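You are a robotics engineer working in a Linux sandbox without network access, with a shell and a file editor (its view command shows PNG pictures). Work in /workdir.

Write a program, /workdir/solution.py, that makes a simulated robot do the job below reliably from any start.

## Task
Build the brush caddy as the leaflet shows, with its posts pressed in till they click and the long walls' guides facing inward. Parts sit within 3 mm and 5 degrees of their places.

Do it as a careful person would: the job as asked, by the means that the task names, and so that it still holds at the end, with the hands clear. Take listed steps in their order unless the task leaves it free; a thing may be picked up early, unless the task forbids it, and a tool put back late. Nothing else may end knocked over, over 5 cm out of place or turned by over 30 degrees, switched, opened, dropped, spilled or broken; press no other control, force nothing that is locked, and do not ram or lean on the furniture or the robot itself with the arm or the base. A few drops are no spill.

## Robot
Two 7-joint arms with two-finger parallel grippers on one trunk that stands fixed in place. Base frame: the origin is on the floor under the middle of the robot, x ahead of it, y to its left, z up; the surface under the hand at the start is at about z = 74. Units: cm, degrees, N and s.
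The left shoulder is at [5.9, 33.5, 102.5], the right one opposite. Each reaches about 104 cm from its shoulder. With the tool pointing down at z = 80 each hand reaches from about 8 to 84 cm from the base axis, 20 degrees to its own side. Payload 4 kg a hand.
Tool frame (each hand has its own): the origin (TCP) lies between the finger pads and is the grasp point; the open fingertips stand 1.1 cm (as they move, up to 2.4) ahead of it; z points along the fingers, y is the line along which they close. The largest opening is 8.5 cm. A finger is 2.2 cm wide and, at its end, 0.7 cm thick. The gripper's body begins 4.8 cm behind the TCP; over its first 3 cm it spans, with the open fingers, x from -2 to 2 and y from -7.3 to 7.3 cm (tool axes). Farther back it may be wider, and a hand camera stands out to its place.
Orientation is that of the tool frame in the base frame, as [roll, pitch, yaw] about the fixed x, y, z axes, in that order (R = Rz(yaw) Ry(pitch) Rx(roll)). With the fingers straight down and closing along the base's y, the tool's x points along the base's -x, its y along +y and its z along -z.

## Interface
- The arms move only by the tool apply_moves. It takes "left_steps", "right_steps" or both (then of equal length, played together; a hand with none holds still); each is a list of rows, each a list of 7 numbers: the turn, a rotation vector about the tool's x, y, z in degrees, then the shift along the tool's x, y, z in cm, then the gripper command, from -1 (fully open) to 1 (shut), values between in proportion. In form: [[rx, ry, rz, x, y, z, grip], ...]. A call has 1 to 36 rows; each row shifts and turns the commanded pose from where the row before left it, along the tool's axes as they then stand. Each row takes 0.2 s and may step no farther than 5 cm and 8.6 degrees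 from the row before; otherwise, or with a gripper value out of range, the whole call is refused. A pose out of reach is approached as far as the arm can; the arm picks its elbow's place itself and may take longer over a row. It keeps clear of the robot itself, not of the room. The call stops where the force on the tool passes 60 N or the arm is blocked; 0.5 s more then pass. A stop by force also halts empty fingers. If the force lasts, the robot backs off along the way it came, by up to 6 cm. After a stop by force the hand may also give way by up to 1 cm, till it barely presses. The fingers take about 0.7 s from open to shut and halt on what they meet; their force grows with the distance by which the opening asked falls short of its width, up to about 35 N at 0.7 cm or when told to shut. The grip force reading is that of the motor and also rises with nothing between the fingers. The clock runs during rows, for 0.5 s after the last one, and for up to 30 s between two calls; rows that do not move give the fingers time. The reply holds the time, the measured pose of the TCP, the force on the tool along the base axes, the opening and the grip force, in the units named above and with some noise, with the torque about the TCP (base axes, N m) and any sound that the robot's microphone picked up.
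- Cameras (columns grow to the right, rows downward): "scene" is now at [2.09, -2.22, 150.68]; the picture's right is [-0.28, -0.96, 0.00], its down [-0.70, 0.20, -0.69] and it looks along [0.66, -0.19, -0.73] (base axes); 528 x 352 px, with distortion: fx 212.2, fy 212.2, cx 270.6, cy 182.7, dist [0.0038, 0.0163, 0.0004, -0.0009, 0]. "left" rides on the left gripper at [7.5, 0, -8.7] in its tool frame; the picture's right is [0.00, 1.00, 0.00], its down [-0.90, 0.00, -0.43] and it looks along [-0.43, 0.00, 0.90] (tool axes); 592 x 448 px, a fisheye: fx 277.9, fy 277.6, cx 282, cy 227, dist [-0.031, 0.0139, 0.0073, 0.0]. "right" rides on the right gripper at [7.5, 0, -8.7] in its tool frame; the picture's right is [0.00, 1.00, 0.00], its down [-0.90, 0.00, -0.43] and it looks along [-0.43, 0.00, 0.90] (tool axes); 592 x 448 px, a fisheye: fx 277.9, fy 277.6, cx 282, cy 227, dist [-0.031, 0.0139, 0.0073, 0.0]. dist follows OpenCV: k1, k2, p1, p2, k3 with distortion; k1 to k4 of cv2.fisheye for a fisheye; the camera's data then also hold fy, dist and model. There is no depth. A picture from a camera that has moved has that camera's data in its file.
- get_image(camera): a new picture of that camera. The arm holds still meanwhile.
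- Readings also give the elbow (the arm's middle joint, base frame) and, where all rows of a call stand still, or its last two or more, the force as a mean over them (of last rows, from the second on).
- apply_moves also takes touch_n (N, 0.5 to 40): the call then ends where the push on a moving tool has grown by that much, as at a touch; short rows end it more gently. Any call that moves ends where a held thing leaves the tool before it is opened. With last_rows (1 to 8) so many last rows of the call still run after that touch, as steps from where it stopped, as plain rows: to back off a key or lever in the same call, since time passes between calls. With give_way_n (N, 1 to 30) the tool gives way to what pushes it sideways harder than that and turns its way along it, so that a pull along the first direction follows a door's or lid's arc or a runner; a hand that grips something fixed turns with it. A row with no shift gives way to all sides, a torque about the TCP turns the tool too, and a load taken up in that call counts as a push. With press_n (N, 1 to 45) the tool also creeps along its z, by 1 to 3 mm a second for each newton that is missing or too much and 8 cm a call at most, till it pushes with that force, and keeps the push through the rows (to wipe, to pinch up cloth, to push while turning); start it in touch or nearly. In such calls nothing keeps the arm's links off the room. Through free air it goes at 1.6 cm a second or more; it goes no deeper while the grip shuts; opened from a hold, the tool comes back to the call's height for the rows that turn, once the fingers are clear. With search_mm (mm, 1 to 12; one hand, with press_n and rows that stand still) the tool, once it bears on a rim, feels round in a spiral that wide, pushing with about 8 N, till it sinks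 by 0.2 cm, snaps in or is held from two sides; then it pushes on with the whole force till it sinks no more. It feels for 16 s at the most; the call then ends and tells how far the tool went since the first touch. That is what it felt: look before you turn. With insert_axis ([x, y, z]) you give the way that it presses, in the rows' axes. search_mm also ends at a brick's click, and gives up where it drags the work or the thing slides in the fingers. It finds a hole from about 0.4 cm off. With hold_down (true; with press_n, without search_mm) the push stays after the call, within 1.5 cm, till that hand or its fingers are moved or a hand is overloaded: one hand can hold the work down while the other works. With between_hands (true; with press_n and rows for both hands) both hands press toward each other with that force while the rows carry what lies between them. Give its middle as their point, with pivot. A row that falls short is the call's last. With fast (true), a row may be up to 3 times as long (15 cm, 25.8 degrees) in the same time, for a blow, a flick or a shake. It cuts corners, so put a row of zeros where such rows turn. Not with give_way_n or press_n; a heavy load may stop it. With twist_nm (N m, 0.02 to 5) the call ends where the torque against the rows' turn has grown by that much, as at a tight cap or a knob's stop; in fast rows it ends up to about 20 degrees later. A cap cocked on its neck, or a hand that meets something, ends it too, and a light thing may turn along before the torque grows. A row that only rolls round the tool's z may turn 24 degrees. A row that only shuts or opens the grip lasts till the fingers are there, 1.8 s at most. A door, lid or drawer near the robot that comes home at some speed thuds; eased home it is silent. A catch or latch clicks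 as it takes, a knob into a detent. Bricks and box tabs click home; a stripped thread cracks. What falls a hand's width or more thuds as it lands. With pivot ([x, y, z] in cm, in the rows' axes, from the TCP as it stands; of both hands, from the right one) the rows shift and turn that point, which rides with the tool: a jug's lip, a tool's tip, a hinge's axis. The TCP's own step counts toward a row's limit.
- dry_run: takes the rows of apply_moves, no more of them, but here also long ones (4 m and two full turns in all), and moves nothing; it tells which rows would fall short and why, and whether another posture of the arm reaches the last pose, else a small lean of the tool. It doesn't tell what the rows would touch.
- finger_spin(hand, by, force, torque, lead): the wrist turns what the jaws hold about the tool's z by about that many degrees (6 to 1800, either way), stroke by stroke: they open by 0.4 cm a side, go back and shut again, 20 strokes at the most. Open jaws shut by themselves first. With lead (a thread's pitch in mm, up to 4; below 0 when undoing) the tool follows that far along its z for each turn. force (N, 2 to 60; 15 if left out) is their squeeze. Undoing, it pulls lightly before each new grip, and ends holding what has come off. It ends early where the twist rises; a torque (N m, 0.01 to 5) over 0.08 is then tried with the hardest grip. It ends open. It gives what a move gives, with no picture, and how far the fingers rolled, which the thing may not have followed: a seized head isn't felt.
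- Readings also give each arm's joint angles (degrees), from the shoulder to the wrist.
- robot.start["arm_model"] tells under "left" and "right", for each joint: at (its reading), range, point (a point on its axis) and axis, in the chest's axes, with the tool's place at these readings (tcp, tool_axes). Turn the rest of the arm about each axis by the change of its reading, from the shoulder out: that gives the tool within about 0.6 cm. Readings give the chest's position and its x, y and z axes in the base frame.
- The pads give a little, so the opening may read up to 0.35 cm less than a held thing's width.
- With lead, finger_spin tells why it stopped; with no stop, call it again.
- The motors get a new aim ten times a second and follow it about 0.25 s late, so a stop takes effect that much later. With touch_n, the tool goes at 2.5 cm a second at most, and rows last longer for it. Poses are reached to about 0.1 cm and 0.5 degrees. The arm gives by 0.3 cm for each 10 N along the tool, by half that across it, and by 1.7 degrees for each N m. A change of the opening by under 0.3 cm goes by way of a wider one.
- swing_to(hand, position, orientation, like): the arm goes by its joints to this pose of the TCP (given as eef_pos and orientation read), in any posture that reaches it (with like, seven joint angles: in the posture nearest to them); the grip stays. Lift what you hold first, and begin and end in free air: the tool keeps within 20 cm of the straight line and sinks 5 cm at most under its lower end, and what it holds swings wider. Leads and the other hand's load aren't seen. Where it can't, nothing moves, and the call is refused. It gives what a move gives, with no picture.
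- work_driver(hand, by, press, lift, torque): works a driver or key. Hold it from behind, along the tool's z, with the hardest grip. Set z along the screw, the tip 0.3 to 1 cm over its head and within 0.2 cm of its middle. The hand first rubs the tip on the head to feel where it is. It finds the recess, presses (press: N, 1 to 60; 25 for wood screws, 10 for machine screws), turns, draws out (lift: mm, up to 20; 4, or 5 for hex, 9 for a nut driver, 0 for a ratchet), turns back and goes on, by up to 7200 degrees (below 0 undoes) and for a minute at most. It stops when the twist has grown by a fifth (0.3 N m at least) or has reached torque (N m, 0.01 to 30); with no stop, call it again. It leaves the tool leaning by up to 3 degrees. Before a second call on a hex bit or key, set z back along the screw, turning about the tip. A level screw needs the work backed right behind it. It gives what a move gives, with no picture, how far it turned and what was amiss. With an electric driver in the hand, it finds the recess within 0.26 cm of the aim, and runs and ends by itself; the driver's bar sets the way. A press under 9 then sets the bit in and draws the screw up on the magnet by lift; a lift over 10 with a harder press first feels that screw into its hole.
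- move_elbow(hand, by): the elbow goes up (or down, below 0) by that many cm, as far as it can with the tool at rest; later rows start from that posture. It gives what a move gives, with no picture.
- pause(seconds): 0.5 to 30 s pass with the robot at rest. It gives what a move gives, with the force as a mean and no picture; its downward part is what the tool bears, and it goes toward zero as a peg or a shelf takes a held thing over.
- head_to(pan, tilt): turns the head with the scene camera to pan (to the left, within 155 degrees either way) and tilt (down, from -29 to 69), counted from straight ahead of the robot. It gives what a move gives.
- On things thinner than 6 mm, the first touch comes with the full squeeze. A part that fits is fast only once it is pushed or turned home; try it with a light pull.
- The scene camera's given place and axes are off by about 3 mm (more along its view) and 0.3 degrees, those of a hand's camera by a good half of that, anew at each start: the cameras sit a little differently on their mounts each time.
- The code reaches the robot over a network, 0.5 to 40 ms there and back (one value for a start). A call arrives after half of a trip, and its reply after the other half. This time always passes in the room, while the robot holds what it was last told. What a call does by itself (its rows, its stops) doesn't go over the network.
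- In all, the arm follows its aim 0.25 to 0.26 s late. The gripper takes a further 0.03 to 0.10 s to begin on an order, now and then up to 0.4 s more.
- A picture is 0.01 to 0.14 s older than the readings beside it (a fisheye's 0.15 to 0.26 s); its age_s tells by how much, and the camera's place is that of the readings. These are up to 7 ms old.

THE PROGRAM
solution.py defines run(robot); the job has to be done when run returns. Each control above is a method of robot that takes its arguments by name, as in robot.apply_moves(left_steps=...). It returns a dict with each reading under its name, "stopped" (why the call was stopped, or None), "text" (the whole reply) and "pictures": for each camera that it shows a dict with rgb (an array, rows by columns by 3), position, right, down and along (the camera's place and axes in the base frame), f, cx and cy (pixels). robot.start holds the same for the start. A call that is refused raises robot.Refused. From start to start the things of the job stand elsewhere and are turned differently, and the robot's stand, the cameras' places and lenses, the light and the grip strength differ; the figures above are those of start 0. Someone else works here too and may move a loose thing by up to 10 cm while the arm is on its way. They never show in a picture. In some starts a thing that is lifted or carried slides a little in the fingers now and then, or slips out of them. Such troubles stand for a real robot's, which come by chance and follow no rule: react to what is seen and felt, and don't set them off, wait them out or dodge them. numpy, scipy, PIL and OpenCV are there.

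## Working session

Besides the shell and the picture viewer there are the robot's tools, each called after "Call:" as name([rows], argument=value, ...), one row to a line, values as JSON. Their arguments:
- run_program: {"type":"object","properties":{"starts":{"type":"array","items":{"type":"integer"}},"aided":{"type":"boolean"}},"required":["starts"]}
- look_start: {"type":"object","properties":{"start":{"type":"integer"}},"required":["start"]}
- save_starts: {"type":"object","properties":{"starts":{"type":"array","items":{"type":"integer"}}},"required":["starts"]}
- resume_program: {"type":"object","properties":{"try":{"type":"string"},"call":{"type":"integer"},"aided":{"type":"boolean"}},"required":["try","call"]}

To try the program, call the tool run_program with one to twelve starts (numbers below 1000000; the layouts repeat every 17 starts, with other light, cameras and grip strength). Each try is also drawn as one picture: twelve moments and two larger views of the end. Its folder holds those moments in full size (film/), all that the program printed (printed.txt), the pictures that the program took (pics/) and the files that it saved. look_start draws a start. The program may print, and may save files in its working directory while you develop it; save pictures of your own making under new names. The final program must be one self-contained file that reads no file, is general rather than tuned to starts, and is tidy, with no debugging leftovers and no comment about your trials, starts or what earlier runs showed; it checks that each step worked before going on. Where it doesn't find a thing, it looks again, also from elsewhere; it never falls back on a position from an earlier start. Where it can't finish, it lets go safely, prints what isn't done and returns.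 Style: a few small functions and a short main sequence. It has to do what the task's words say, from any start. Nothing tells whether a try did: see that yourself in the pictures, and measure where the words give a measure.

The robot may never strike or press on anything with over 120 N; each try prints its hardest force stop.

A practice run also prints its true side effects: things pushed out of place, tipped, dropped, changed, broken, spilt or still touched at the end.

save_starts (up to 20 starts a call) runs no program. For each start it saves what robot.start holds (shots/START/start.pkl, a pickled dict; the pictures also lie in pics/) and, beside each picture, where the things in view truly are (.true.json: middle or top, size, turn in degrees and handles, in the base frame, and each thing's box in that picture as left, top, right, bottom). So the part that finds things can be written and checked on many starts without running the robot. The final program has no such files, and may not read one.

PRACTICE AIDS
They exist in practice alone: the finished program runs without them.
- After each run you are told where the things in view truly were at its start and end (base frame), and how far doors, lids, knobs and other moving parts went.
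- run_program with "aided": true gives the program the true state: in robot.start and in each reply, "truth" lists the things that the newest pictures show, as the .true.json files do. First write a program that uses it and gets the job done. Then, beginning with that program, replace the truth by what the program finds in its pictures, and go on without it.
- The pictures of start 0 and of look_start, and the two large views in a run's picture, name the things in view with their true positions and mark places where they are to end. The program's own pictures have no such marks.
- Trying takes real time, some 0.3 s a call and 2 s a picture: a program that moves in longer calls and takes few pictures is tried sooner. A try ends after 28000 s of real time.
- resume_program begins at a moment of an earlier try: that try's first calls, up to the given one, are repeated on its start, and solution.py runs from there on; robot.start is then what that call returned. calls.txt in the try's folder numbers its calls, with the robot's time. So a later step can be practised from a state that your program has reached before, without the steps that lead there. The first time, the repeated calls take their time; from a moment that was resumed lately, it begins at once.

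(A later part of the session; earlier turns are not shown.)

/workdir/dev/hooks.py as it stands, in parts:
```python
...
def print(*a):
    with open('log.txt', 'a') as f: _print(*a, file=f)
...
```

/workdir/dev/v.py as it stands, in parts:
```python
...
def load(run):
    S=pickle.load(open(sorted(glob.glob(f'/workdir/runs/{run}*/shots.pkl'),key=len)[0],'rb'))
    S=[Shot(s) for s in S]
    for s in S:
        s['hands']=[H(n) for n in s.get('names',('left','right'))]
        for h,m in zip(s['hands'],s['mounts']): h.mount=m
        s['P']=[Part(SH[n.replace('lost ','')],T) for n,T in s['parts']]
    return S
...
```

```bash
cd /workdir; sed -n 860,1140p solution.py; cat dev/build.py; ls dev; ls runs | tail -50
```

```text
    views = []
    for (x, y, z), yaw in stops:
        rig.travel({hand: tool((x, y * hand.side, z), yaw * hand.side, 5) for hand in rig.hands})
        views += rig.look()
    return views


def look_round(rig, spot):
    """Pictures of the spot from all the sides that the nearer hand reaches."""
    spot = np.clip(spot, (35, -55, 78), (72, 55, 78))
    hand, views = rig.hands[int(spot[1] < 0)], []
    for pose in sorted((aimed(spot, yaw, 8, 30) for yaw in range(0, 360, 60)), key=lambda pose: hand.posture(pose)[3]):
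        if hand.strain(pose) < 8:
            rig.travel({hand: pose, rig.other(hand): parked(rig.other(hand), spot)})
            views += rig.look(hand)
    return views


def find_base(rig):
    """Finds the base and, on it, sets both cameras right. Returns it with the pictures taken."""
    for stops in (SURVEY[:2], SURVEY, SURVEY):
        base, views = Part(BASE, frame((0, 0, BASE_TOP))), survey(rig, stops)
        if not search([base], views, (), 0.3):
            continue
        x, y = base.pose[:2, 3]
        rig.travel({hand: tool((x - 2, y + 17 * hand.side, 94), 170 * hand.side) for hand in rig.hands})
        views += rig.look()
        rig.travel({hand: aimed((x, y, 88), 285 * hand.side, 35, 35) for hand in rig.hands})
        views += rig.look()
        fit([base], views, ON_TABLE, calibrate=rig.hands)
        if min(agreement([base], pair) for pair in (views[:2], views[-4:-2], views[-2:])) > 0.45:
            return base, views
        for hand in rig.hands:
            hand.mount = np.eye(4)
    raise Trouble("the base was not found")


def take_stock(rig, bench, views):
    """Finds the caddy and each group of loose parts in the views, where they were or elsewhere."""
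    held = [[hand.load] for hand in rig.hands]
    missing = [parts for parts in [bench.caddy] + bench.groups if parts not in held]
    for find in (locate, search):
        for parts in missing:
            found = find(parts, views, bench.scene())
            for part in parts:
                part.found = found
        missing = [parts for parts in missing if not parts[0].found]


def look_again(rig, bench, part):
    """Looks over the whole table, and closely at the part unless it is held. Returns the pictures."""
    views = survey(rig, SURVEY)
    take_stock(rig, bench, views)
    if not rig.holder():
        views += look_round(rig, part.pose[:3, 3])
        if not part.found and search_fallen(part, views, bench.scene(), 0.4):
            views += look_round(rig, part.pose[:3, 3])
        part.found = search_fallen(part, views, bench.scene()) or part.found
    for missing in (bench.base, part):
        if not missing.found:
            raise Trouble(f"the {missing.shape.name} was not found")
    return views


def measure_load(hand, views, scene):
    """Finds how the part sits in the fingers, where it may have slid, rolled or swung."""
    part, slides = hand.load, [frame((0, 0, -by)) for by in (0, -0.7, 1, 2, 3)]
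    if part.shape is GRATE:
        slides += [hand.pose @ frame(roll=roll) @ inv(hand.pose) for roll in (-20, -10, 10, 20)]
    if hand.slot is None:
        pinch = hand.pose @ frame((0, 0, fingertip(hand.width) - 0.8))
        slides += [pinch @ frame(pitch=pitch) @ inv(pinch) for pitch in range(-105, 106, 14)]
    return any(fit_best([part], views, slides, np.multiply(IN_HAND, wider), scene, inv(part.pose) @ hand.pose, least)
               for wider, least in ((1, SURE), (4, SURE), (1, 0.4)))


# ---------------------------------------------------------------- the job

STEPS = ([(GRATE, frame((0, 0, 0.8)))]
         + [(POST, frame(corner)) for corner in CORNERS]
         + [(LONG_WALL, frame((0, -3.9 * s, 0), 90 - 90 * s)) for s in SIGNS]
         + [(END_WALL, frame((7.4 * s, 0, 0), 90)) for s in SIGNS]
         + [(DIVIDER, frame((0, 0, 0.8), 90)), (RIM, frame((0, 0, 9.8)))])
OFFSETS = [(0, 0), (0, 0)] + [0.15 * AROUND[3 * i % 8] for i in range(8)]


def grasp(rig, hand, part, grip):
    """Closes the fingers on the part, which then rides with this hand alone."""
    goal, hand.grip = part.pose @ grip.pose, grip
    up = goal[:3, :3] @ grip.back
    rig.move({hand: raised(goal, 5.5, up)}, step=3)
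    rig.creep(hand, goal, up)
    if grip.width > WIDE_OPEN:  # the soft pads ease over a plate that is a hair wider than the opening
        rig.feel(hand, goal, SLOW, 15)
    rig.fingers(hand, 0)
    if not hand.holds():
        part.missed.append(goal)
        let_go(rig, hand)
        raise Trouble(f"the {part.shape.name} was not gripped")
    part.pose = hand.pose @ frame(place(inv(hand.pose), goal[:3, 3]) * (1, 0, 1)) @ inv(grip.pose)
    hand.load, rig.other(hand).load = part, None


def let_go(rig, hand):
    """Opens the fingers and draws them back, clear of all parts."""
    hand.load = None
    rig.fingers(hand, min(hand.grip.width + GAP, WIDE_OPEN))
    rig.move({hand: hand.pose @ frame(4.6 * hand.grip.back)}, step=1.5)
    hand.opening = WIDE_OPEN
    rig.move({hand: hand.pose @ frame(8 * hand.grip.back)}, step=3)


def pick_up(rig, bench, part, slot):
    """Lifts the part: ready for its slot if it is upright enough, else in a pinch."""
    points, goal, fallen = obstacles(bench.scene(), part), bench.base.pose @ slot, part.pose[2, 2] < 0.57
    options = [(taking(hand, part, grip, points) + max(-hand.side * (part.pose - goal)[1, 3], 0) / 5, hand, grip)
               for hand, grip in product(rig.hands, pinches(part) if fallen else grips(part.shape))]
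    if fallen:
        (_, hand, grip), turn = min(options, key=lambda option: option[0]), None
    else:
        hand, grip, turn = choose_grip(options, part, goal, points)
    hand.opening, hand.slot = min(grip.width + GAP, WIDE_OPEN), None if fallen else slot @ turn
    rig.travel({hand: aloft(part.shape, part.pose) @ grip.pose,
                rig.other(hand): parked(rig.other(hand), part.pose[:3, 3])})
    seen = locate([part], rig.look(hand), bench.scene(), SURE if part.pose[2, 2] > 0.99 else 0.45)
    if not seen and not fallen:  # a fallen part has just been measured from all sides
        raise Trouble(f"the {part.shape.name} is not where it was")
    part.rest = part.pose
    grasp(rig, hand, part, grip)
    rig.move({hand: raised(hand.pose, 2.5)}, step=1)
    rig.move({hand: hand.bringing(raised(aloft(part.shape, part.pose), 6 * fallen))}, step=3)


def put_back(rig, hand, pose):
    """Sets the load, if there still is one, down where it was taken from."""
    if hand.load:
        with suppress(Trouble):
            rig.travel({hand: hand.bringing(aloft(hand.load.shape, pose)),
                        rig.other(hand): parked(rig.other(hand), pose[:3, 3])})
            rig.creep(hand, hand.bringing(pose))
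        let_go(rig, hand)


def meet(rig, bench, giver, slot):
    """Brings the other hand before the giver's load; returns the grip with which it is to take it."""
    part, taker = giver.load, rig.other(giver)
    gripper = place(giver.pose, lattice(hand_boxes(giver.width + GAP), 5))
    options = [(grip.effort + clash(part.pose @ grip.pose, grip, gripper), taker, grip) for grip in grips(part.shape)]
    _, grip, turn = choose_grip(options, part, bench.base.pose @ slot, obstacles(bench.scene(), part))
    pose = meeting(giver, taker, grip)
    taker.opening, taker.slot = grip.width + GAP, slot @ turn
    rig.travel({giver: giver.bringing(pose), taker: pose @ grip.pose @ frame(14 * grip.back)})
    return grip


def hand_over(rig, bench, giver, slot):
    """Passes a pinched part to the other hand, which takes it ready for its slot."""
    part = giver.load
    for _ in range(3):
        grip, expected = meet(rig, bench, giver, slot), part.pose
        measure_load(giver, rig.look(), bench.scene())
        if near(part.pose, expected, 3, 12):
            break
    try:
        grasp(rig, rig.other(giver), part, grip)
        let_go(rig, giver)
    finally:
        put_back(rig, giver, part.rest)


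def take_aim(rig, bench, hand):
    """Holds the part over its slot while both cameras measure it and the caddy."""
    part, other, goal = hand.load, rig.other(hand), bench.base.pose @ hand.slot
    hover = hand.bringing(aloft(part.shape, goal))
    shown = showing(hand, hover) if part.shape in PANELS else hover
    rig.travel({hand: shown, other: viewpoint(other, goal[:3, 3], [shown, hover, hand.bringing(goal)])})
    views = rig.look()
    measure_load(hand, views, bench.scene())
    if not locate(bench.caddy, views, bench.scene()):
        raise Trouble("the base is not where it was")
    rig.move({hand: hand.bringing(aloft(part.shape, bench.base.pose @ hand.slot))})


def lower(rig, hand, goal):
    """Lowers the load into its place, a post till it clicks; returns whether it went in."""
    part, entry = hand.load, HANDLING[hand.load.shape].entry
    rig.sounds = ""
    free = rig.creep(hand, hand.bringing(raised(goal, entry + 0.3)))
    free = free and rig.sink(hand, 1.1 if part.shape is POST else 1.4, SLOW)
    if free and entry > 2:
        rig.sink(hand, part.pose[2, 3] - goal[2, 3] + 0.4, 0.4)
    inside = part.pose[2, 3] - goal[2, 3] < 0.7
    if part.shape is not POST:
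        return inside or place(hand.pose, lattice(hand_boxes(hand.width), 2))[:, 2].min() < BASE_TOP + 0.2
    for force in (10, 25):
        if inside and (force < 20 or "snap" not in rig.sounds):
            rig.sink(hand, 1.3, SLOW, force)
    return "snap" in rig.sounds


def put_in(rig, bench, hand):
    """Sets the load into its slot, aiming afresh after each touch on the way."""
    for offset in OFFSETS:
        take_aim(rig, bench, hand)
        height = hand.pose[2, 3]
        if lower(rig, hand, bench.base.pose @ hand.slot @ frame((*offset, 0))):
            return let_go(rig, hand)
        rig.move({hand: raised(hand.pose, height - hand.pose[2, 3])}, step=2)
    raise Trouble(f"the {hand.load.shape.name} does not go in")


def seated(rig, bench, part, slot, views):
    """Whether the part is home: a post by its click, any other part as the pictures show it."""
    if rig.holder() or part.shape is POST:
        return not rig.holder() and rig.sounds.rfind("snap") > rig.sounds.rfind("pop")
    locate(bench.caddy, views, bench.scene())
    seen, others = Part(part.shape, bench.base.pose @ slot), set(bench.scene()) - {part}
    shown = fit_best([seen], views, [np.eye(4), frame((0, 0, 0.8))], IN_PLACE, others)
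    return (shown and near(seen.pose, bench.base.pose @ slot, 0.35, 4) and not is_reversed(seen, views, others)
            and norm(seen.corners.mean(0) - part.corners.mean(0)) < 2.5)


def attempt(rig, bench, part, slot, again):
    """One try at a part, from wherever it now is; returns whether it is home."""
    if again and seated(rig, bench, part, slot, look_again(rig, bench, part)):
        return True
    if not rig.holder():
        pick_up(rig, bench, part, slot)
    if rig.holder().slot is None:
        hand_over(rig, bench, rig.holder(), slot)
    put_in(rig, bench, rig.holder())
    return seated(rig, bench, part, slot, [] if part.shape is POST else rig.look())


def install(rig, bench, shape, slot):
    """Sets a part of this shape into the slot, looking again after whatever goes wrong."""
    part = bench.single_out(shape)
    origin, rig.sounds = part.pose, ""
    for count in range(6):
        try:
            if attempt(rig, bench, part, slot, count > 0 or not part.found):
                return bench.add_to_caddy(part, slot)
        except (Trouble, rig.robot.Refused) as trouble:
            print(f"Looking again, since {trouble}.")
    for hand in rig.hands:
        put_back(rig, hand, origin)
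    raise Trouble(f"the {shape.name} could not be set in")


def get_ready(rig):
    """Brings both arms into a working posture and finds all the parts."""
    (x, y, z), yaw = SURVEY[0]
    for hand in rig.hands:
        rig.swing(hand, tool((x, y * hand.side, z), yaw * hand.side, 5))
    base, views = find_base(rig)
    bench = Bench(base)
    take_stock(rig, bench, views)
    for part in bench.scene():
        if is_reversed(part, views, bench.scene()):
            part.pose = part.pose @ frame(yaw=180)
    return bench


def run(robot):
    rig, to_do = Rig(robot), list(STEPS)
    try:
        bench = get_ready(rig)
        while to_do:
            install(rig, bench, *to_do[0])
            del to_do[0]
        print("The caddy is built.")
    except Trouble as trouble:
        print(f"Stopped, since {trouble}. Not set in:", ", ".join(shape.name for shape, _ in to_do))
    rig.travel({hand: parked(hand, (0, 0)) for hand in rig.hands})
import sys,glob,base64
s=''.join(open(f).read() for f in sorted(glob.glob('/workdir/src/*.py')))
a=dict(x.split('=') for x in sys.argv[1:] if '=' in x)
if 'final' not in sys.argv:
    s+=open('/workdir/dev/hooks.py').read()
    s+=f"\n_CALL={a.get('call',0)}\n_STOP={a.get('stop',99)}\n_STATE={base64.b64encode(open(a['state'],'rb').read()) if 'state' in a else None!r}\n"
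    if 'extra' in a: s+=open(a['extra']).read()
compile(s,'solution.py','exec'); open('/workdir/solution.py','w').write(s); print(len(s.split('\n')),'lines')
build.py
cal1.py
cal2.py
calf.py
check.py
col.py
collect.py
hooks.py
lg.sh
lib0.py
lib1.py
seg.sh
solution_032.py
src_032
sum.sh
t.py
t1.py
v.py
v2.py
vw.py
x1.py
020_start35
021_start19
022_start4
023_start13
023_start16
023_start5
023_start7
024_start36
024_start37
024_start38
024_start39
024_start40
024_start41
024_start42
024_start43
024_start44
024_start45
024_start46
024_start47
025_start2
026_start2
027_start2
028_start2
029_start0
029_start1
029_start11
029_start14
029_start8
029_start9
030_start1
030_start14
030_start16
030_start3
030_start9
031_start1
031_start12
031_start14
031_start4
032_start48
032_start49
032_start50
032_start51
032_start52
032_start53
032_start54
032_start55
032_start56
032_start57
032_start58
032_start59
```

```bash
cd /workdir; cat dev/hooks.py; cat dev/sum.sh dev/seg.sh; python3 - <<'E'
import json,glob
f=sorted(glob.glob('shots/*/pics/*scene*.true.json'))+sorted(glob.glob('shots/*/*scene*.true.json'))
print(len(f),f[:2])
for g in f[:2]:
    d=json.load(open(g))
    for t in (d if isinstance(d,list) else d.get('things',d)):
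        print({k:v for k,v in t.items() if k not in('box','handles')} if isinstance(t,dict) else t)
    print()
E
```

```text
# ======== dev hooks
import pickle, time, base64, traceback
np.set_printoptions(precision=2, suppress=True, linewidth=200)
_L = dict(n=0, shots=[], t=0, rig=None, truth=None)
_print = print
def print(*a):
    with open('log.txt', 'a') as f: _print(*a, file=f)
def _st(T): return np.r_[T[:3, 3], Rotation.from_matrix(T[:3, :3]).as_euler('xyz', degrees=True)]
class _Robot:
    def __init__(s, r): s.r = r; s.start = r.start; s.Refused = r.Refused
    def __getattr__(s, name):
        def call(**kw):
            _L['n'] += 1
            r = getattr(s.r, name)(**kw)
            _L['t'] = r.get('t', _L['t'])
            if r.get('truth'): _L['truth'] = r['truth']
            if name in ('apply_moves', 'swing_to'):
                hs = [h for h in ('left', 'right') if h + '_steps' in kw or kw.get('hand') == h]
                o = {k: v for k, v in kw.items() if not k.endswith('_steps') and k not in ('insert_axis', 'position', 'orientation', 'like')}
                ex = {k: v for k, v in r.items() if k not in ('text', 'pictures', 'truth', 't', 'stopped') and not k.startswith(('left', 'right', 'chest', 'head'))}
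                tx = [l for l in r['text'].split('\n') if l and not l.startswith(('left', 'right', 'chest', 'head', 't:', 'truth'))]
                print(f"   #{_L['n']} t{_L['t']}", name[:5], [len(kw.get(h + '_steps', [])) for h in hs], o or '', *[f"{h[0]} {r[h+'_eef_pos']} F{r[h+'_ft_force']} w{r[h+'_width']}" for h in hs], (r['stopped'] or '')[:70], {k:v for k,v in ex.items() if not k.startswith('stopped')} or '', [l[:160] for l in tx if not l.startswith('stopped')] or '')
            return r
        return call
_look = Rig.look
def _look2(self, *hs):
    v = _look(self, *hs)
    _L['shots'].append(dict(n=_L['n'], pics=[x.lens for x in v], grippers=v[0].grippers, mounts=[x.hand.mount for x in v], names=[x.hand.name for x in v], truth=_L['truth'],
                            parts=[(p.shape.name, p.pose) for p in _L.get('all', [])]))
    print(f"   look {len(_L['shots'])-1} (#{_L['n']})")
    return v
Rig.look = _look2
def _wrap(name, show):
    f = globals()[name]
    def g(*a, **k):
        t = time.process_time(); r = f(*a, **k); show(r, time.process_time() - t, *a, **k); return r
    globals()[name] = g
_wrap('search', lambda r, t, parts, *a, **k: print('  search', parts[0].shape.name, len(parts), r, _st(parts[0].pose), round(t, 1)))
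_wrap('search_fallen', lambda r, t, part, views, scene, *a: print('  near', part.shape.name, r, round(agreement([part], views, scene), 2), _st(part.pose), round(t, 1)))
_wrap('lower', lambda r, t, rig, hand, goal: print('down', to_step(inv(goal) @ hand.load.pose), r))
_wrap('seated', lambda r, t, rig, bench, part, *a: print('placed', r))
_grasp = grasp
def grasp(rig, hand, part, grip):
    print('  grip', hand.name, _st(grip.pose @ DOWN), grip.width, np.array(hand.posture(part.pose @ grip.pose)))
    return _grasp(rig, hand, part, grip)
_fit = fit
def fit(parts, views, spread, scene=(), about=np.eye(4), calibrate=()):
    before = parts[0].pose
    _fit(parts, views, spread, scene, about, calibrate)
    if traceback.extract_stack()[-2].name not in ('fit_best', 'search_fallen'):
        print('  fit', parts[0].shape.name, len(parts), _st(parts[0].pose), 'moved', to_step(inv(before) @ parts[0].pose), np.array([agreement(parts, [v], scene) for v in views]))
_wrap('fit_best', lambda r, t, parts, views, changes, spread, scene=(), *a, **k: not traceback.extract_stack()[-3].name.startswith('search') and parts[0].pose[0, 3] > 20 and print('  best', parts[0].shape.name, len(changes), r, round(agreement(parts, views, scene), 2), _st(parts[0].pose), np.array([agreement(parts, [v], scene) for v in views[:2]]), round(t, 1)))
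_DROPS = {}; _GO_ON = False
_pick_up = pick_up
def pick_up(rig, bench, part, slot):
    _pick_up(rig, bench, part, slot)
    d = _DROPS.pop(_L['k'], None)
    if d is not None:
        hand = rig.holder()
        start, end = hand.course(hand.bringing(aloft(part.shape, bench.base.pose @ hand.slot)), True)
        way = end - start
        rows = hand.rows(start, end, 1 + int(max(norm(way[:3]) / 4, (norm(way[3:6]) + abs(way[6])) / 8.4)), True)
        if d == 'r': d = _L['rng'].uniform()
        if d == 'e': d = _L['rng'].uniform(0.55, 0.99)
        k = int(d * len(rows)); rows = rows[:k + 5]
        for row in rows[k:]: row[6] = 1 - 2 * min(hand.grip.width + 1.5, 8.5) / 8.5
        print('DROP', k, len(rows))
        rig.send({hand: rows})
_SHIFTS = {}
def _shift(parts):
    r = _L['rng']; a = r.uniform(0, 6.3); d = r.uniform(1, 10); m = frame(middle(parts))
    shift_all(parts, frame((d * np.cos(a), d * np.sin(a), 0)) @ m @ frame(yaw=r.uniform(-25, 25)) @ inv(m)); print('SHIFT', parts[0].shape.name, round(d, 1))
_install = install
def install(rig, bench, shape, slot):
    k = _L['k'] = [i for i, s in enumerate(STEPS) if s[1] is slot][0]
    _L['all'] = [p for g in [bench.caddy] + bench.groups for p in g]
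    if k >= _STOP: raise SystemExit
    print(f"STEP {k} {shape.name} after call {_L['n']}")
    pickle.dump(dict(n=_L['n'], k=k, caddy=[(p.shape.name, p.pose) for p in bench.caddy], groups=[[(p.shape.name, p.pose) for p in g] for g in bench.groups], hands=[(h.mount, h.opening) for h in rig.hands]), open(f'state{k}.pkl', 'wb'))
    if _SHIFTS.get(k) == 'base': _shift(bench.caddy)
    if _SHIFTS.get(k) == 'group': _shift([g for g in bench.groups if any(p.shape is shape for p in g)][0])
    try: return _install(rig, bench, shape, slot)
    except Trouble as t:
        if not _GO_ON: raise
        print('FAILED', t); lost = bench.groups.pop()[0]; lost.shape = Shape('lost ' + lost.shape.name, lost.shape.colour, lost.shape.boxes)
        if lost.found: bench.groups.insert(0, [lost])
_run = run
def run(robot):
    robot = _Robot(robot); _L['rng'] = np.random.default_rng(int(100 * abs(robot.start['left_eef_pos'][0])))
    try:
        if _STATE:
            S = pickle.loads(base64.b64decode(_STATE)); rig = Rig(robot); _L['n'] = _CALL or S['n']
            shapes = {s.name: s for s in [BASE, *HANDLING]}
            caddy, *groups = ([Part(shapes[n], T) for n, T in g] for g in [S['caddy']] + S['groups'])
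            bench = Bench(caddy[0]); bench.caddy, bench.groups = caddy, groups
            for p in caddy + sum(groups, []): p.found = True
            for h, (m, o) in zip(rig.hands, S['hands']): h.mount, h.opening = m, 8.5
            for shape, slot in STEPS[S['k']:]: install(rig, bench, shape, slot)
        else: _run(robot)
    except SystemExit: pass
    except Exception: print(traceback.format_exc()); _print(traceback.format_exc()[-300:])
    finally: pickle.dump(_L['shots'], open('shots.pkl', 'wb'))
#!/bin/bash
for r in /workdir/runs/$1*; do echo "== $(basename $r)"; grep -E "STEP|placed|down|Looking|pop|thud|built|Stopped|Error|DROP|SHIFT|FAILED" $r/log.txt | sed -E "s/ *#[0-9]+ .*heard: (\w+).*/[\1]/" | cut -c1-120 | sed -E 's/STEP ([0-9]+).*/|\1/; s/down \[ *([^ ]+) +([^ ]+) +([^ ]+).*/d\3/; s/placed (.).*/\1/' | tr '\n' ' ' | sed 's/  */ /g'; echo; done
#!/bin/bash
awk "/^STEP $(($2+1)) /{exit} /^STEP $2 /{f=1} f" /workdir/runs/$1/log.txt | sed -E "s/stopped in row ([0-9]+) \((left|right) hand\): the force on the tool changed by as ?m?u?c?h?/TOUCH \1/; s/\['heard[^]]*\]//; s/ +/ /g; s/\{'touch_n': 6\}//" | grep -vE '^ fit (post|drain|long|end|div|top)|^ best (top rim|long wall|divider|base) 1 True|t[0-9.]+ apply \[[0-9]+, [0-9]+\][^{]*w[0-9.]+ *$' | awk '/^ look/{if(!p)print; p=1; next}{p=0; print}' | cut -c1-${3:-150}
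17 ['shots/0/pics/000_scene.true.json', 'shots/1/pics/000_scene.true.json']
{'name': 'caddy base', 'centre': [55.4, -9.7, 74.8], 'size': [18.0, 11.0, 1.6], 'yaw': -94.0, 'tilt': 0, 'foot_top_z': [74.0, 75.6]}
{'name': 'drain grate', 'centre': [66.9, -18.2, 75.7], 'size': [11.9, 4.9, 1.8], 'yaw': -80.0, 'tilt': 21, 'foot_top_z': [74.0, 77.4]}
{'name': 'long wall panel', 'centre': [64.2, 17.0, 78.9], 'size': [13.6, 0.9, 8.6], 'yaw': -90.0, 'tilt': 0, 'foot_top_z': [74.6, 83.2]}
{'name': 'end wall panel', 'centre': [53.0, 22.8, 78.9], 'size': [6.6, 0.4, 8.6], 'yaw': -90.0, 'tilt': 0, 'foot_top_z': [74.6, 83.2]}
{'name': 'long wall panel', 'centre': [58.7, 17.0, 78.9], 'size': [13.6, 0.9, 8.6], 'yaw': -90.0, 'tilt': 0, 'foot_top_z': [74.6, 83.2]}
{'name': 'end wall panel', 'centre': [53.0, 11.2, 78.9], 'size': [6.6, 0.4, 8.6], 'yaw': -90.0, 'tilt': 0, 'foot_top_z': [74.6, 83.2]}
{'name': 'dividing panel', 'centre': [46.5, 17.0, 78.4], 'size': [7.2, 0.4, 7.7], 'yaw': -90.0, 'tilt': 0, 'foot_top_z': [74.6, 82.3]}
{'name': 'top rim', 'centre': [58.1, -36.3, 77.0], 'size': [17.2, 10.2, 0.8], 'yaw': -88.0, 'tilt': 0, 'foot_top_z': [76.6, 77.4]}
{'name': 'corner post', 'centre': [65.9, -27.0, 80.2], 'size': [2.0, 2.0, 11.0], 'yaw': -88.0, 'tilt': 0, 'foot_top_z': [74.7, 85.6]}
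{'name': 'corner post', 'centre': [66.1, -33.0, 80.2], 'size': [2.0, 2.0, 11.0], 'yaw': -88.0, 'tilt': 0, 'foot_top_z': [74.7, 85.6]}
{'name': 'corner post', 'centre': [66.3, -39.0, 80.2], 'size': [2.0, 2.0, 11.0], 'yaw': -88.0, 'tilt': 0, 'foot_top_z': [74.7, 85.6]}
{'name': 'corner post', 'centre': [66.5, -45.0, 80.2], 'size': [2.0, 2.0, 11.0], 'yaw': -88.0, 'tilt': 0, 'foot_top_z': [74.7, 85.6]}
{'name': 'post block', 'centre': [56.3, -36.4, 75.3], 'size': [25.0, 26.0, 2.6], 'yaw': -88.0, 'tilt': 0, 'foot_top_z': [74.0, 76.6]}
{'name': 'panel rack', 'centre': [54.0, 17.0, 74.9], 'size': [25.0, 26.0, 1.8], 'yaw': -90.0, 'tilt': 0, 'foot_top_z': [74.0, 75.8]}
{'name': 'caddy leaflet', 'centre': [84.3, -33.9, 87.3], 'size': [42.0, 19.3, 26.5], 'yaw': -95.0, 'tilt': 0, 'foot_top_z': [74.0, 100.5]}

{'name': 'caddy base', 'centre': [48.4, -11.8, 74.8], 'size': [18.0, 11.0, 1.6], 'yaw': -6.0, 'tilt': 0, 'foot_top_z': [74.0, 75.6]}
{'name': 'drain grate', 'centre': [48.6, -51.3, 75.7], 'size': [11.9, 4.9, 1.8], 'yaw': 14.0, 'tilt': 21, 'foot_top_z': [74.0, 77.4]}
{'name': 'long wall panel', 'centre': [59.2, 22.0, 78.9], 'size': [13.6, 0.9, 8.6], 'yaw': -90.0, 'tilt': 0, 'foot_top_z': [74.6, 83.2]}
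{'name': 'end wall panel', 'centre': [48.0, 27.8, 78.9], 'size': [6.6, 0.4, 8.6], 'yaw': -90.0, 'tilt': 0, 'foot_top_z': [74.6, 83.2]}
{'name': 'long wall panel', 'centre': [53.7, 22.0, 78.9], 'size': [13.6, 0.9, 8.6], 'yaw': -90.0, 'tilt': 0, 'foot_top_z': [74.6, 83.2]}
{'name': 'end wall panel', 'centre': [48.0, 16.2, 78.9], 'size': [6.6, 0.4, 8.6], 'yaw': -90.0, 'tilt': 0, 'foot_top_z': [74.6, 83.2]}
{'name': 'dividing panel', 'centre': [41.5, 22.0, 78.4], 'size': [7.2, 0.4, 7.7], 'yaw': -90.0, 'tilt': 0, 'foot_top_z': [74.6, 82.3]}
{'name': 'top rim', 'centre': [48.8, -34.7, 77.0], 'size': [17.2, 10.2, 0.8], 'yaw': -95.0, 'tilt': 0, 'foot_top_z': [76.6, 77.4]}
{'name': 'corner post', 'centre': [57.8, -26.5, 80.2], 'size': [2.0, 2.0, 11.0], 'yaw': -95.0, 'tilt': 0, 'foot_top_z': [74.7, 85.6]}
{'name': 'corner post', 'centre': [57.2, -32.5, 80.2], 'size': [2.0, 2.0, 11.0], 'yaw': -95.0, 'tilt': 0, 'foot_top_z': [74.7, 85.6]}
{'name': 'corner post', 'centre': [56.7, -38.5, 80.2], 'size': [2.0, 2.0, 11.0], 'yaw': -95.0, 'tilt': 0, 'foot_top_z': [74.7, 85.6]}
{'name': 'corner post', 'centre': [56.1, -44.5, 80.2], 'size': [2.0, 2.0, 11.0], 'yaw': -95.0, 'tilt': 0, 'foot_top_z': [74.7, 85.6]}
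{'name': 'post block', 'centre': [47.0, -34.6, 75.3], 'size': [25.0, 26.0, 2.6], 'yaw': -95.0, 'tilt': 0, 'foot_top_z': [74.0, 76.6]}
{'name': 'panel rack', 'centre': [49.0, 22.0, 74.9], 'size': [25.0, 26.0, 1.8], 'yaw': -90.0, 'tilt': 0, 'foot_top_z': [74.0, 75.8]}
{'name': 'caddy leaflet', 'centre': [79.3, -27.8, 87.3], 'size': [42.0, 19.3, 26.5], 'yaw': -95.0, 'tilt': 0, 'foot_top_z': [74.0, 100.5]}
```

View /workdir/start0/pics/000_scene.png

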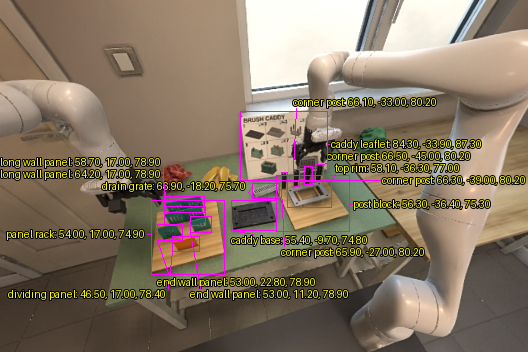

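```bash
cd /workdir; dev/seg.sh 031_start1 8 | grep -E "near|grip|Looking|DROP|TOUCH|stopped" | head -30; echo; dev/seg.sh 031_start12 9 | grep -E "near|grip|Looking|DROP|TOUCH|stopped" | head -30; ls runs/031_start1 runs/031_start1/film; ls runs/031_start1/pics | wc -l; dev/sum.sh 030 | cut -c1-900
```

```text
 grip left [-0. 0. 7.63 0. -0. 0. ] 0.4 [43.83 -7.86 40.17 65.75]
DROP 9 13
Looking again, since the end wall slipped out.
 near end wall True 0.94 [41.97 -1.7 74.24 90.82 -0.95 87.22] 29.4
 near end wall True 0.95 [41.97 -1.71 74.22 90.55 -1.19 87.21] 66.8
 grip left [ 0. 0.92 2.19 0. -78.55 -90. ] 6.6 [ 57.54 -39.06 57.68 140.44]
 #657 t1502.2 apply [9]  l [45.19, -2.18, 81.22] F[0.4, 0.0, 1.2] w8.48 TOUCH 3 
Looking again, since the end wall was not gripped.
 near end wall True 0.95 [41.96 -1.73 74.23 90.5 -1.9 87.24] 30.7
 grip left [ 0. 0.78 2.52 0. -56.5 -90. ] 6.6 [ 66.97 -33.56 90.08 148.1 ]
 #699 t1601.0 apply [11]  l [47.28, -2.86, 81.82] F[-1.1, 0.5, 4.3] w8.35 TOUCH 3 
Looking again, since the end wall was not gripped.
 near end wall True 0.95 [41.96 -1.73 74.24 90.57 -1.78 87.27] 32.1
 grip left [ 0. 0.86 2.37 -0. -66.57 -90. ] 6.6 [ 62.85 -35.8 75.07 145.89]
 #743 t1709.6 apply [10]  l [46.66, -2.6, 81.46] F[-1.0, 1.0, 2.4] w8.36 TOUCH 3 
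Looking again, since the end wall was not gripped.
 near end wall True 0.94 [41.96 -1.72 74.22 90.46 -1.66 87.17] 39.4
 grip left [ 0. 0.86 2.38 -0. 66.46 90. ] 6.6 [ 62.79 -35.83 74.95 -33.81]
 #785 t1806.4 apply [10]  l [46.49, -2.73, 81.56] F[-0.4, 0.6, 4.8] w8.37 TOUCH 3 
Looking again, since the end wall was not gripped.
 near end wall True 0.95 [41.97 -1.73 74.22 90.5 -1.67 87.24] 34.2
 grip left [ 0. 0.78 2.52 0. 56.5 90. ] 6.6 [ 66.9 -33.54 89.87 -31.59]
 #827 t1904.3 apply [11]  l [47.52, -2.78, 81.72] F[0.4, 0.2, 6.4] w8.37 TOUCH 3 
Looking again, since the end wall was not gripped.

 grip left [-0. 0. 6.73 0. -0. 0. ] 0.4 [ 38.63 -0.13 33.75 -108.92]
DROP 8 13
Looking again, since the divider slipped out.
 near divider True 0.94 [ 52.2 15.56 74.22 90.21 -0.61 -102.75] 20.3
 near divider True 0.92 [ 52.2 15.56 74.21 90.31 -0.28 -102.77] 30.9
 grip right [ 0. 0.7 2.01 -0. -66.31 -90. ] 7.2 [ 61.53 58.54 50.52 -95.84]
 #718 t1639.6 apply [8]  r [49.6, 16.68, 77.03] F[-1.0, -0.5, 2.4] w8.54 TOUCH 7 
Looking again, since the divider was not gripped.
 near divider True 0.82 [ 51.12 13.82 74.13 89.57 -0.42 -91.68] 15.0
 grip right [ 0. 0.75 1.86 0. 77.57 90. ] 7.2 [ 60.5 52.27 47.32 110.96]
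 #764 t1733.9 apply [8]  r [48.79, 14.08, 76.98] F[-1.1, -0.1, 2.5] w8.53 TOUCH 7 
Looking again, since the divider was not gripped.
 near divider True 0.81 [ 50.59 11.24 74.14 89.71 -0.51 -87.81] 16.1
 grip right [ 0. 0.75 1.86 0. 77.71 90. ] 7.2 [ 57.76 50.82 42.43 113.82]
 #811 t1847.0 apply [8]  r [48.45, 11.38, 77.05] F[0.2, -0.2, 2.1] w8.52 TOUCH 5 
Looking again, since the divider was not gripped.
 near divider True 0.79 [ 50.5 8.99 74.14 89.69 -0.16 -78.53] 13.8
 near divider True 0.81 [ 50.5 8.99 74.15 89.88 -0.25 -78.54] 32.1
 grip right [ 0. 0.75 1.86 0. 77.88 90. ] 7.2 [ 54.92 48.34 36.35 123.32]
 #876 t2002.0 apply [8]  r [48.43, 8.53, 77.06] F[0.3, -0.9, 1.4] w8.52 TOUCH 5 
Looking again, since the divider was not gripped.
 near divider True 0.8 [ 50.71 6.31 74.13 89.76 -0.47 -69.14] 15.0
 grip left [ 0. 0.75 1.86 0. 77.76 90. ] 7.2 [ 47.65 -38.98 32.07 88.22]
 #921 t2095.5 apply [8]  l [48.32, 5.52, 77.09] F[0.2, 0.8, 2.0] w8.5 TOUCH 4 
Looking again, since the divider was not gripped.
runs/031_start1:
calls.txt
film.png
log.txt
printed.txt
solution.py
state0.pkl
state1.pkl
state2.pkl
state3.pkl
state4.pkl
state5.pkl
state6.pkl
state7.pkl
state8.pkl
0
== 030_start1
|0 d0.35 T |1 DROP 5 7 [thud] Looking again, since the post slipped out. F d0.78 d0.07 T |2 DROP 6 7 [thud] Looking again, since the post slipped out. F Looking again, since the post is not where it was. F Looking again, since the post is not where it was. F Looking again, since the post is not where it was. F Looking again, since the post is not where it was. F Looking again, since the post is not where it was. Stopped, since the post could not be set in. Not set in: post, post, post, long wall, long wall, end wall, end wall, div 
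== 030_start14
|0 [thud] Looking again, since the drain grate slipped out. F Looking again, since the base is not where it was. F d0.25 T |1 DROP 31 36 [thud] Looking again, since the post slipped out. F d0.95 d0.28 T |2 DROP 14 15 [thud] Looking again, since the post slipped out. F Looking again, since the post is not where it was. F Looking again, since the post is not where it was. F Looking again, since the post is not where it was. F Looking again, since the post is not where it was. F Looking again, since the post is not where it was. Stopped, since the post could not be set in. Not set in: post, post, post, long wall, long wall, end wall, end wall, div 
== 030_start16
|0 d0.42 T |1 DROP 3 6 [thud] Looking again, since the post slipped out. F d0.32 T |2 DROP 7 8 [thud] Looking again, since the post slipped out. F d0.06 T |3 DROP 25 30 [thud] Looking again, since the post slipped out. F d0.13 T |4 DROP 23 28 [thud] Looking again, since the post slipped out. F Looking again, since the post was not gripped. F Looking again, since the post was not gripped. F Looking again, since the post was not gripped. F Looking again, since the post was not gripped. F d0.11 T 
== 030_start3
|0 d2.21 T |1 DROP 3 6 [thud] Looking again, since the post slipped out. F d0.1 T |2 DROP 7 8 [thud] Looking again, since the post slipped out. [thud] Looking again, since the post was not found. Looking again, since the post was not found. Looking again, since the post was not found. Looking again, since the post was not found. Looking again, since the post was not found. Stopped, since the post could not be set in. Not set in: post, post, post, long wall, long wall, end wall, end wall, div 
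== 030_start9
|0 d0.43 T |1 DROP 3 6 [thud] Looking again, since the post slipped out. F d0.05 T |2 DROP 7 8 [thud] Looking again, since the post slipped out. [thud] Looking again, since the post was not found. F Looking again, since the post is not where it was. F Looking again, since the post is not where it was. F Looking again, since the post is not where it was. F Looking again, since the post is not where it was. Stopped, since the post could not be set in. Not set in: post, post, post, long wall, long wall, end wall, end wall, div ls: cannot access 'runs/031_start1/film': No such file or directory
ls: cannot access 'runs/031_start1/pics': No such file or directory
```

```bash
cd /workdir; dev/sum.sh 031_start4 | cut -c1-1500; grep -n "DROP" runs/031_start4/log.txt; n=$(grep -n "DROP" runs/031_start4/log.txt | tail -1 | cut -d: -f1); sed -n "$((n-6)),$((n+4))p" runs/031_start4/log.txt | cut -c1-220; python3 - <<'E'
import json,glob
for i in range(17):
    d=json.load(open(f'shots/{i}/pics/000_scene.true.json'))
    d=d if isinstance(d,list) else d.get('things',d)
    print(i,*[f"{t['name'][:10]} {t['centre'][:2]} {t['yaw']:.0f}|" for t in d if t['name'] in('caddy base','post block','panel rack','top rim')])
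E
```

```text
== 031_start4
|0 Looking again, since the drain grate slipped out. F d0.39 T |1 DROP 8 11 [thud] Looking again, since the post slipped out. F d1.15 d0.21 T |2 DROP 4 8 Looking again, since the post slipped out. F d-0. T |3 d0.19 T |4 d0.05 T |5 d0.07 T |6 DROP 9 10 Looking again, since the long wall slipped out. F d9.13 d0.1 F T |7 Looking again, since the end wall slipped out. F d0.08 T |8 DROP 8 10 [thud] Looking again, since the end wall slipped out. [thud] Looking again, since the end wall was not found. Looking again, since the end wall was not found. Looking again, since the end wall was not found. Looking again, since the end wall was not found. Looking again, since the end wall was not found. Stopped, since the end wall could not be set in. Not set in: end wall, divider, top rim 
110:DROP 8 11
213:DROP 4 8
387:DROP 9 10
619:DROP 8 10
   #591 t1416.3 apply [7] {'touch_n': 6} l [58.09, 37.74, 84.41] F[-0.5, -0.4, -0.5] w2.07   
   #592 t1418.7 apply [9] {'touch_n': 6} l [58.08, 37.76, 83.43] F[-0.9, -0.3, -0.3] w2.07   
   #593 t1420.8 apply [8] {'touch_n': 6} l [58.06, 37.77, 82.23] F[-0.4, -0.2, -0.7] w2.07   
   #594 t1421.9 apply [1]  l [58.07, 37.77, 82.23] F[-0.4, -0.7, -0.9] w0.38   
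   #595 t1423.8 apply [3]  l [58.0, 37.79, 84.63] F[0.2, 0.9, -0.3] w0.38   
   #596 t1425.1 apply [4]  l [58.08, 37.73, 94.99] F[-0.1, 0.3, 0.5] w0.38   
DROP 8 10
   #597 t1427.8 apply [10]  l [50.97, 8.86, 94.74] F[0.4, 0.5, 0.4] w1.89  {'heard': 'thud'} ['heard: thud']
Looking again, since the end wall slipped out.
   #598 t1435.6 apply [36, 36]  l [42.33, 23.14, 108.42] F[0.7, 0.0, 0.5] w8.51 r [42.56, -22.83, 108.21] F[0.0, -1.1, -0.3] w8.51  {'heard': 'thud, thud'} ['heard: thud, thud']
   #599 t1436.4 apply [1, 1]  l [44.83, 22.2, 105.23] F[0.2, 0.0, -0.3] w8.51 r [45.22, -21.92, 105.02] F[-0.8, -0.3, -0.5] w8.51   
0 caddy base [55.4, -9.7] -94| top rim [58.1, -36.3] -88| post block [56.3, -36.4] -88| panel rack [54.0, 17.0] -90|
1 caddy base [48.4, -11.8] -6| top rim [48.8, -34.7] -95| post block [47.0, -34.6] -95| panel rack [49.0, 22.0] -90|
2 caddy base [47.4, -0.6] -74| top rim [55.4, -30.1] -90| panel rack [48.1, 28.0] -88| post block [53.6, -30.1] -90|
3 caddy base [58.6, -9.5] 108| top rim [65.8, -36.0] -90| panel rack [64.0, 22.0] -90|
4 caddy base [55.4, 3.0] 126| top rim [58.9, -26.6] -85| post block [57.2, -26.7] -85| panel rack [59.0, 32.0] -90|
5 caddy base [51.9, -1.9] -70| top rim [56.5, -30.4] -69| panel rack [53.2, 27.7] -87| post block [54.8, -31.0] -69|
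6 caddy base [49.5, -8.7] 173| top rim [57.3, -35.3] -86| panel rack [54.0, 22.0] -90| post block [55.5, -35.4] -86|
7 caddy base [50.4, -10.7] -89| top rim [50.7, -39.7] -89| post block [49.0, -39.7] -89| panel rack [49.0, 17.0] -90|
8 caddy base [57.4, 3.5] -169| top rim [66.2, -21.8] -104| panel rack [64.0, 32.0] -90| post block [64.4, -21.4] -104|
9 caddy base [66.0, 8.0] -90| top rim [66.9, -18.1] -96| panel rack [63.3, 37.9] -88|
10 caddy base [50.1, -4.4] 103| top rim [63.5, -35.1] -86| panel rack [58.0, 23.2] -86| post block [61.7, -35.2] -86|
11 caddy base [57.7, 0.0] -79| top rim [58.9, -29.1] -90| post block [57.1, -29.1] -90| panel rack [57.8, 28.0] -89|
12 caddy base [54.0, 4.3] -105| top rim [56.9, -23.2] -97| panel rack [50.9, 33.2] -91| post block [55.1, -23.0] -97|
13 caddy base [52.6, 4.8] -167| top rim [60.6, -26.1] -84| post block [58.8, -26.3] -84| panel rack [59.0, 32.0] -90|
14 caddy base [60.4, -3.9] 178| top rim [52.6, -26.2] -87| panel rack [54.0, 32.0] -90| post block [50.8, -26.3] -87|
15 caddy base [59.7, 3.5] -75| top rim [62.7, -23.4] -82| panel rack [56.9, 32.7] -89|
16 caddy base [55.0, 4.4] -83| top rim [55.8, -26.0] -90| panel rack [54.0, 32.0] -90| post block [54.0, -26.0] -90|
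```

```bash
cd /workdir; for s in 49 51 56 58; do echo == $s; cat runs/032_start$s/printed.txt | head; grep -n -i -B1 -E "left the|leaves|slip" runs/032_start$s/calls.txt | cut -c1-260 | head -8; done; head -5 runs/032_start49/calls.txt | cut -c1-200; df -h /workdir | tail -1; nproc
```

```text
== 49
Looking again, since the divider slipped out.
The caddy is built.
== 51
Looking again, since the drain grate slipped out.
Looking again, since the drain grate slipped out.
Looking again, since the post slipped out.
The caddy is built.
== 56
Looking again, since the divider slipped out.
Looking again, since the top rim slipped out.
The caddy is built.
== 58
Looking again, since the end wall slipped out.
The caddy is built.
1 2.8 s swing_to
2 4.4 s swing_to
3 5.5 s apply_moves
4 6.6 s pause
5 6.6 s get_image
/dev/vda        252G  3.3G   78G   4% /
2
```

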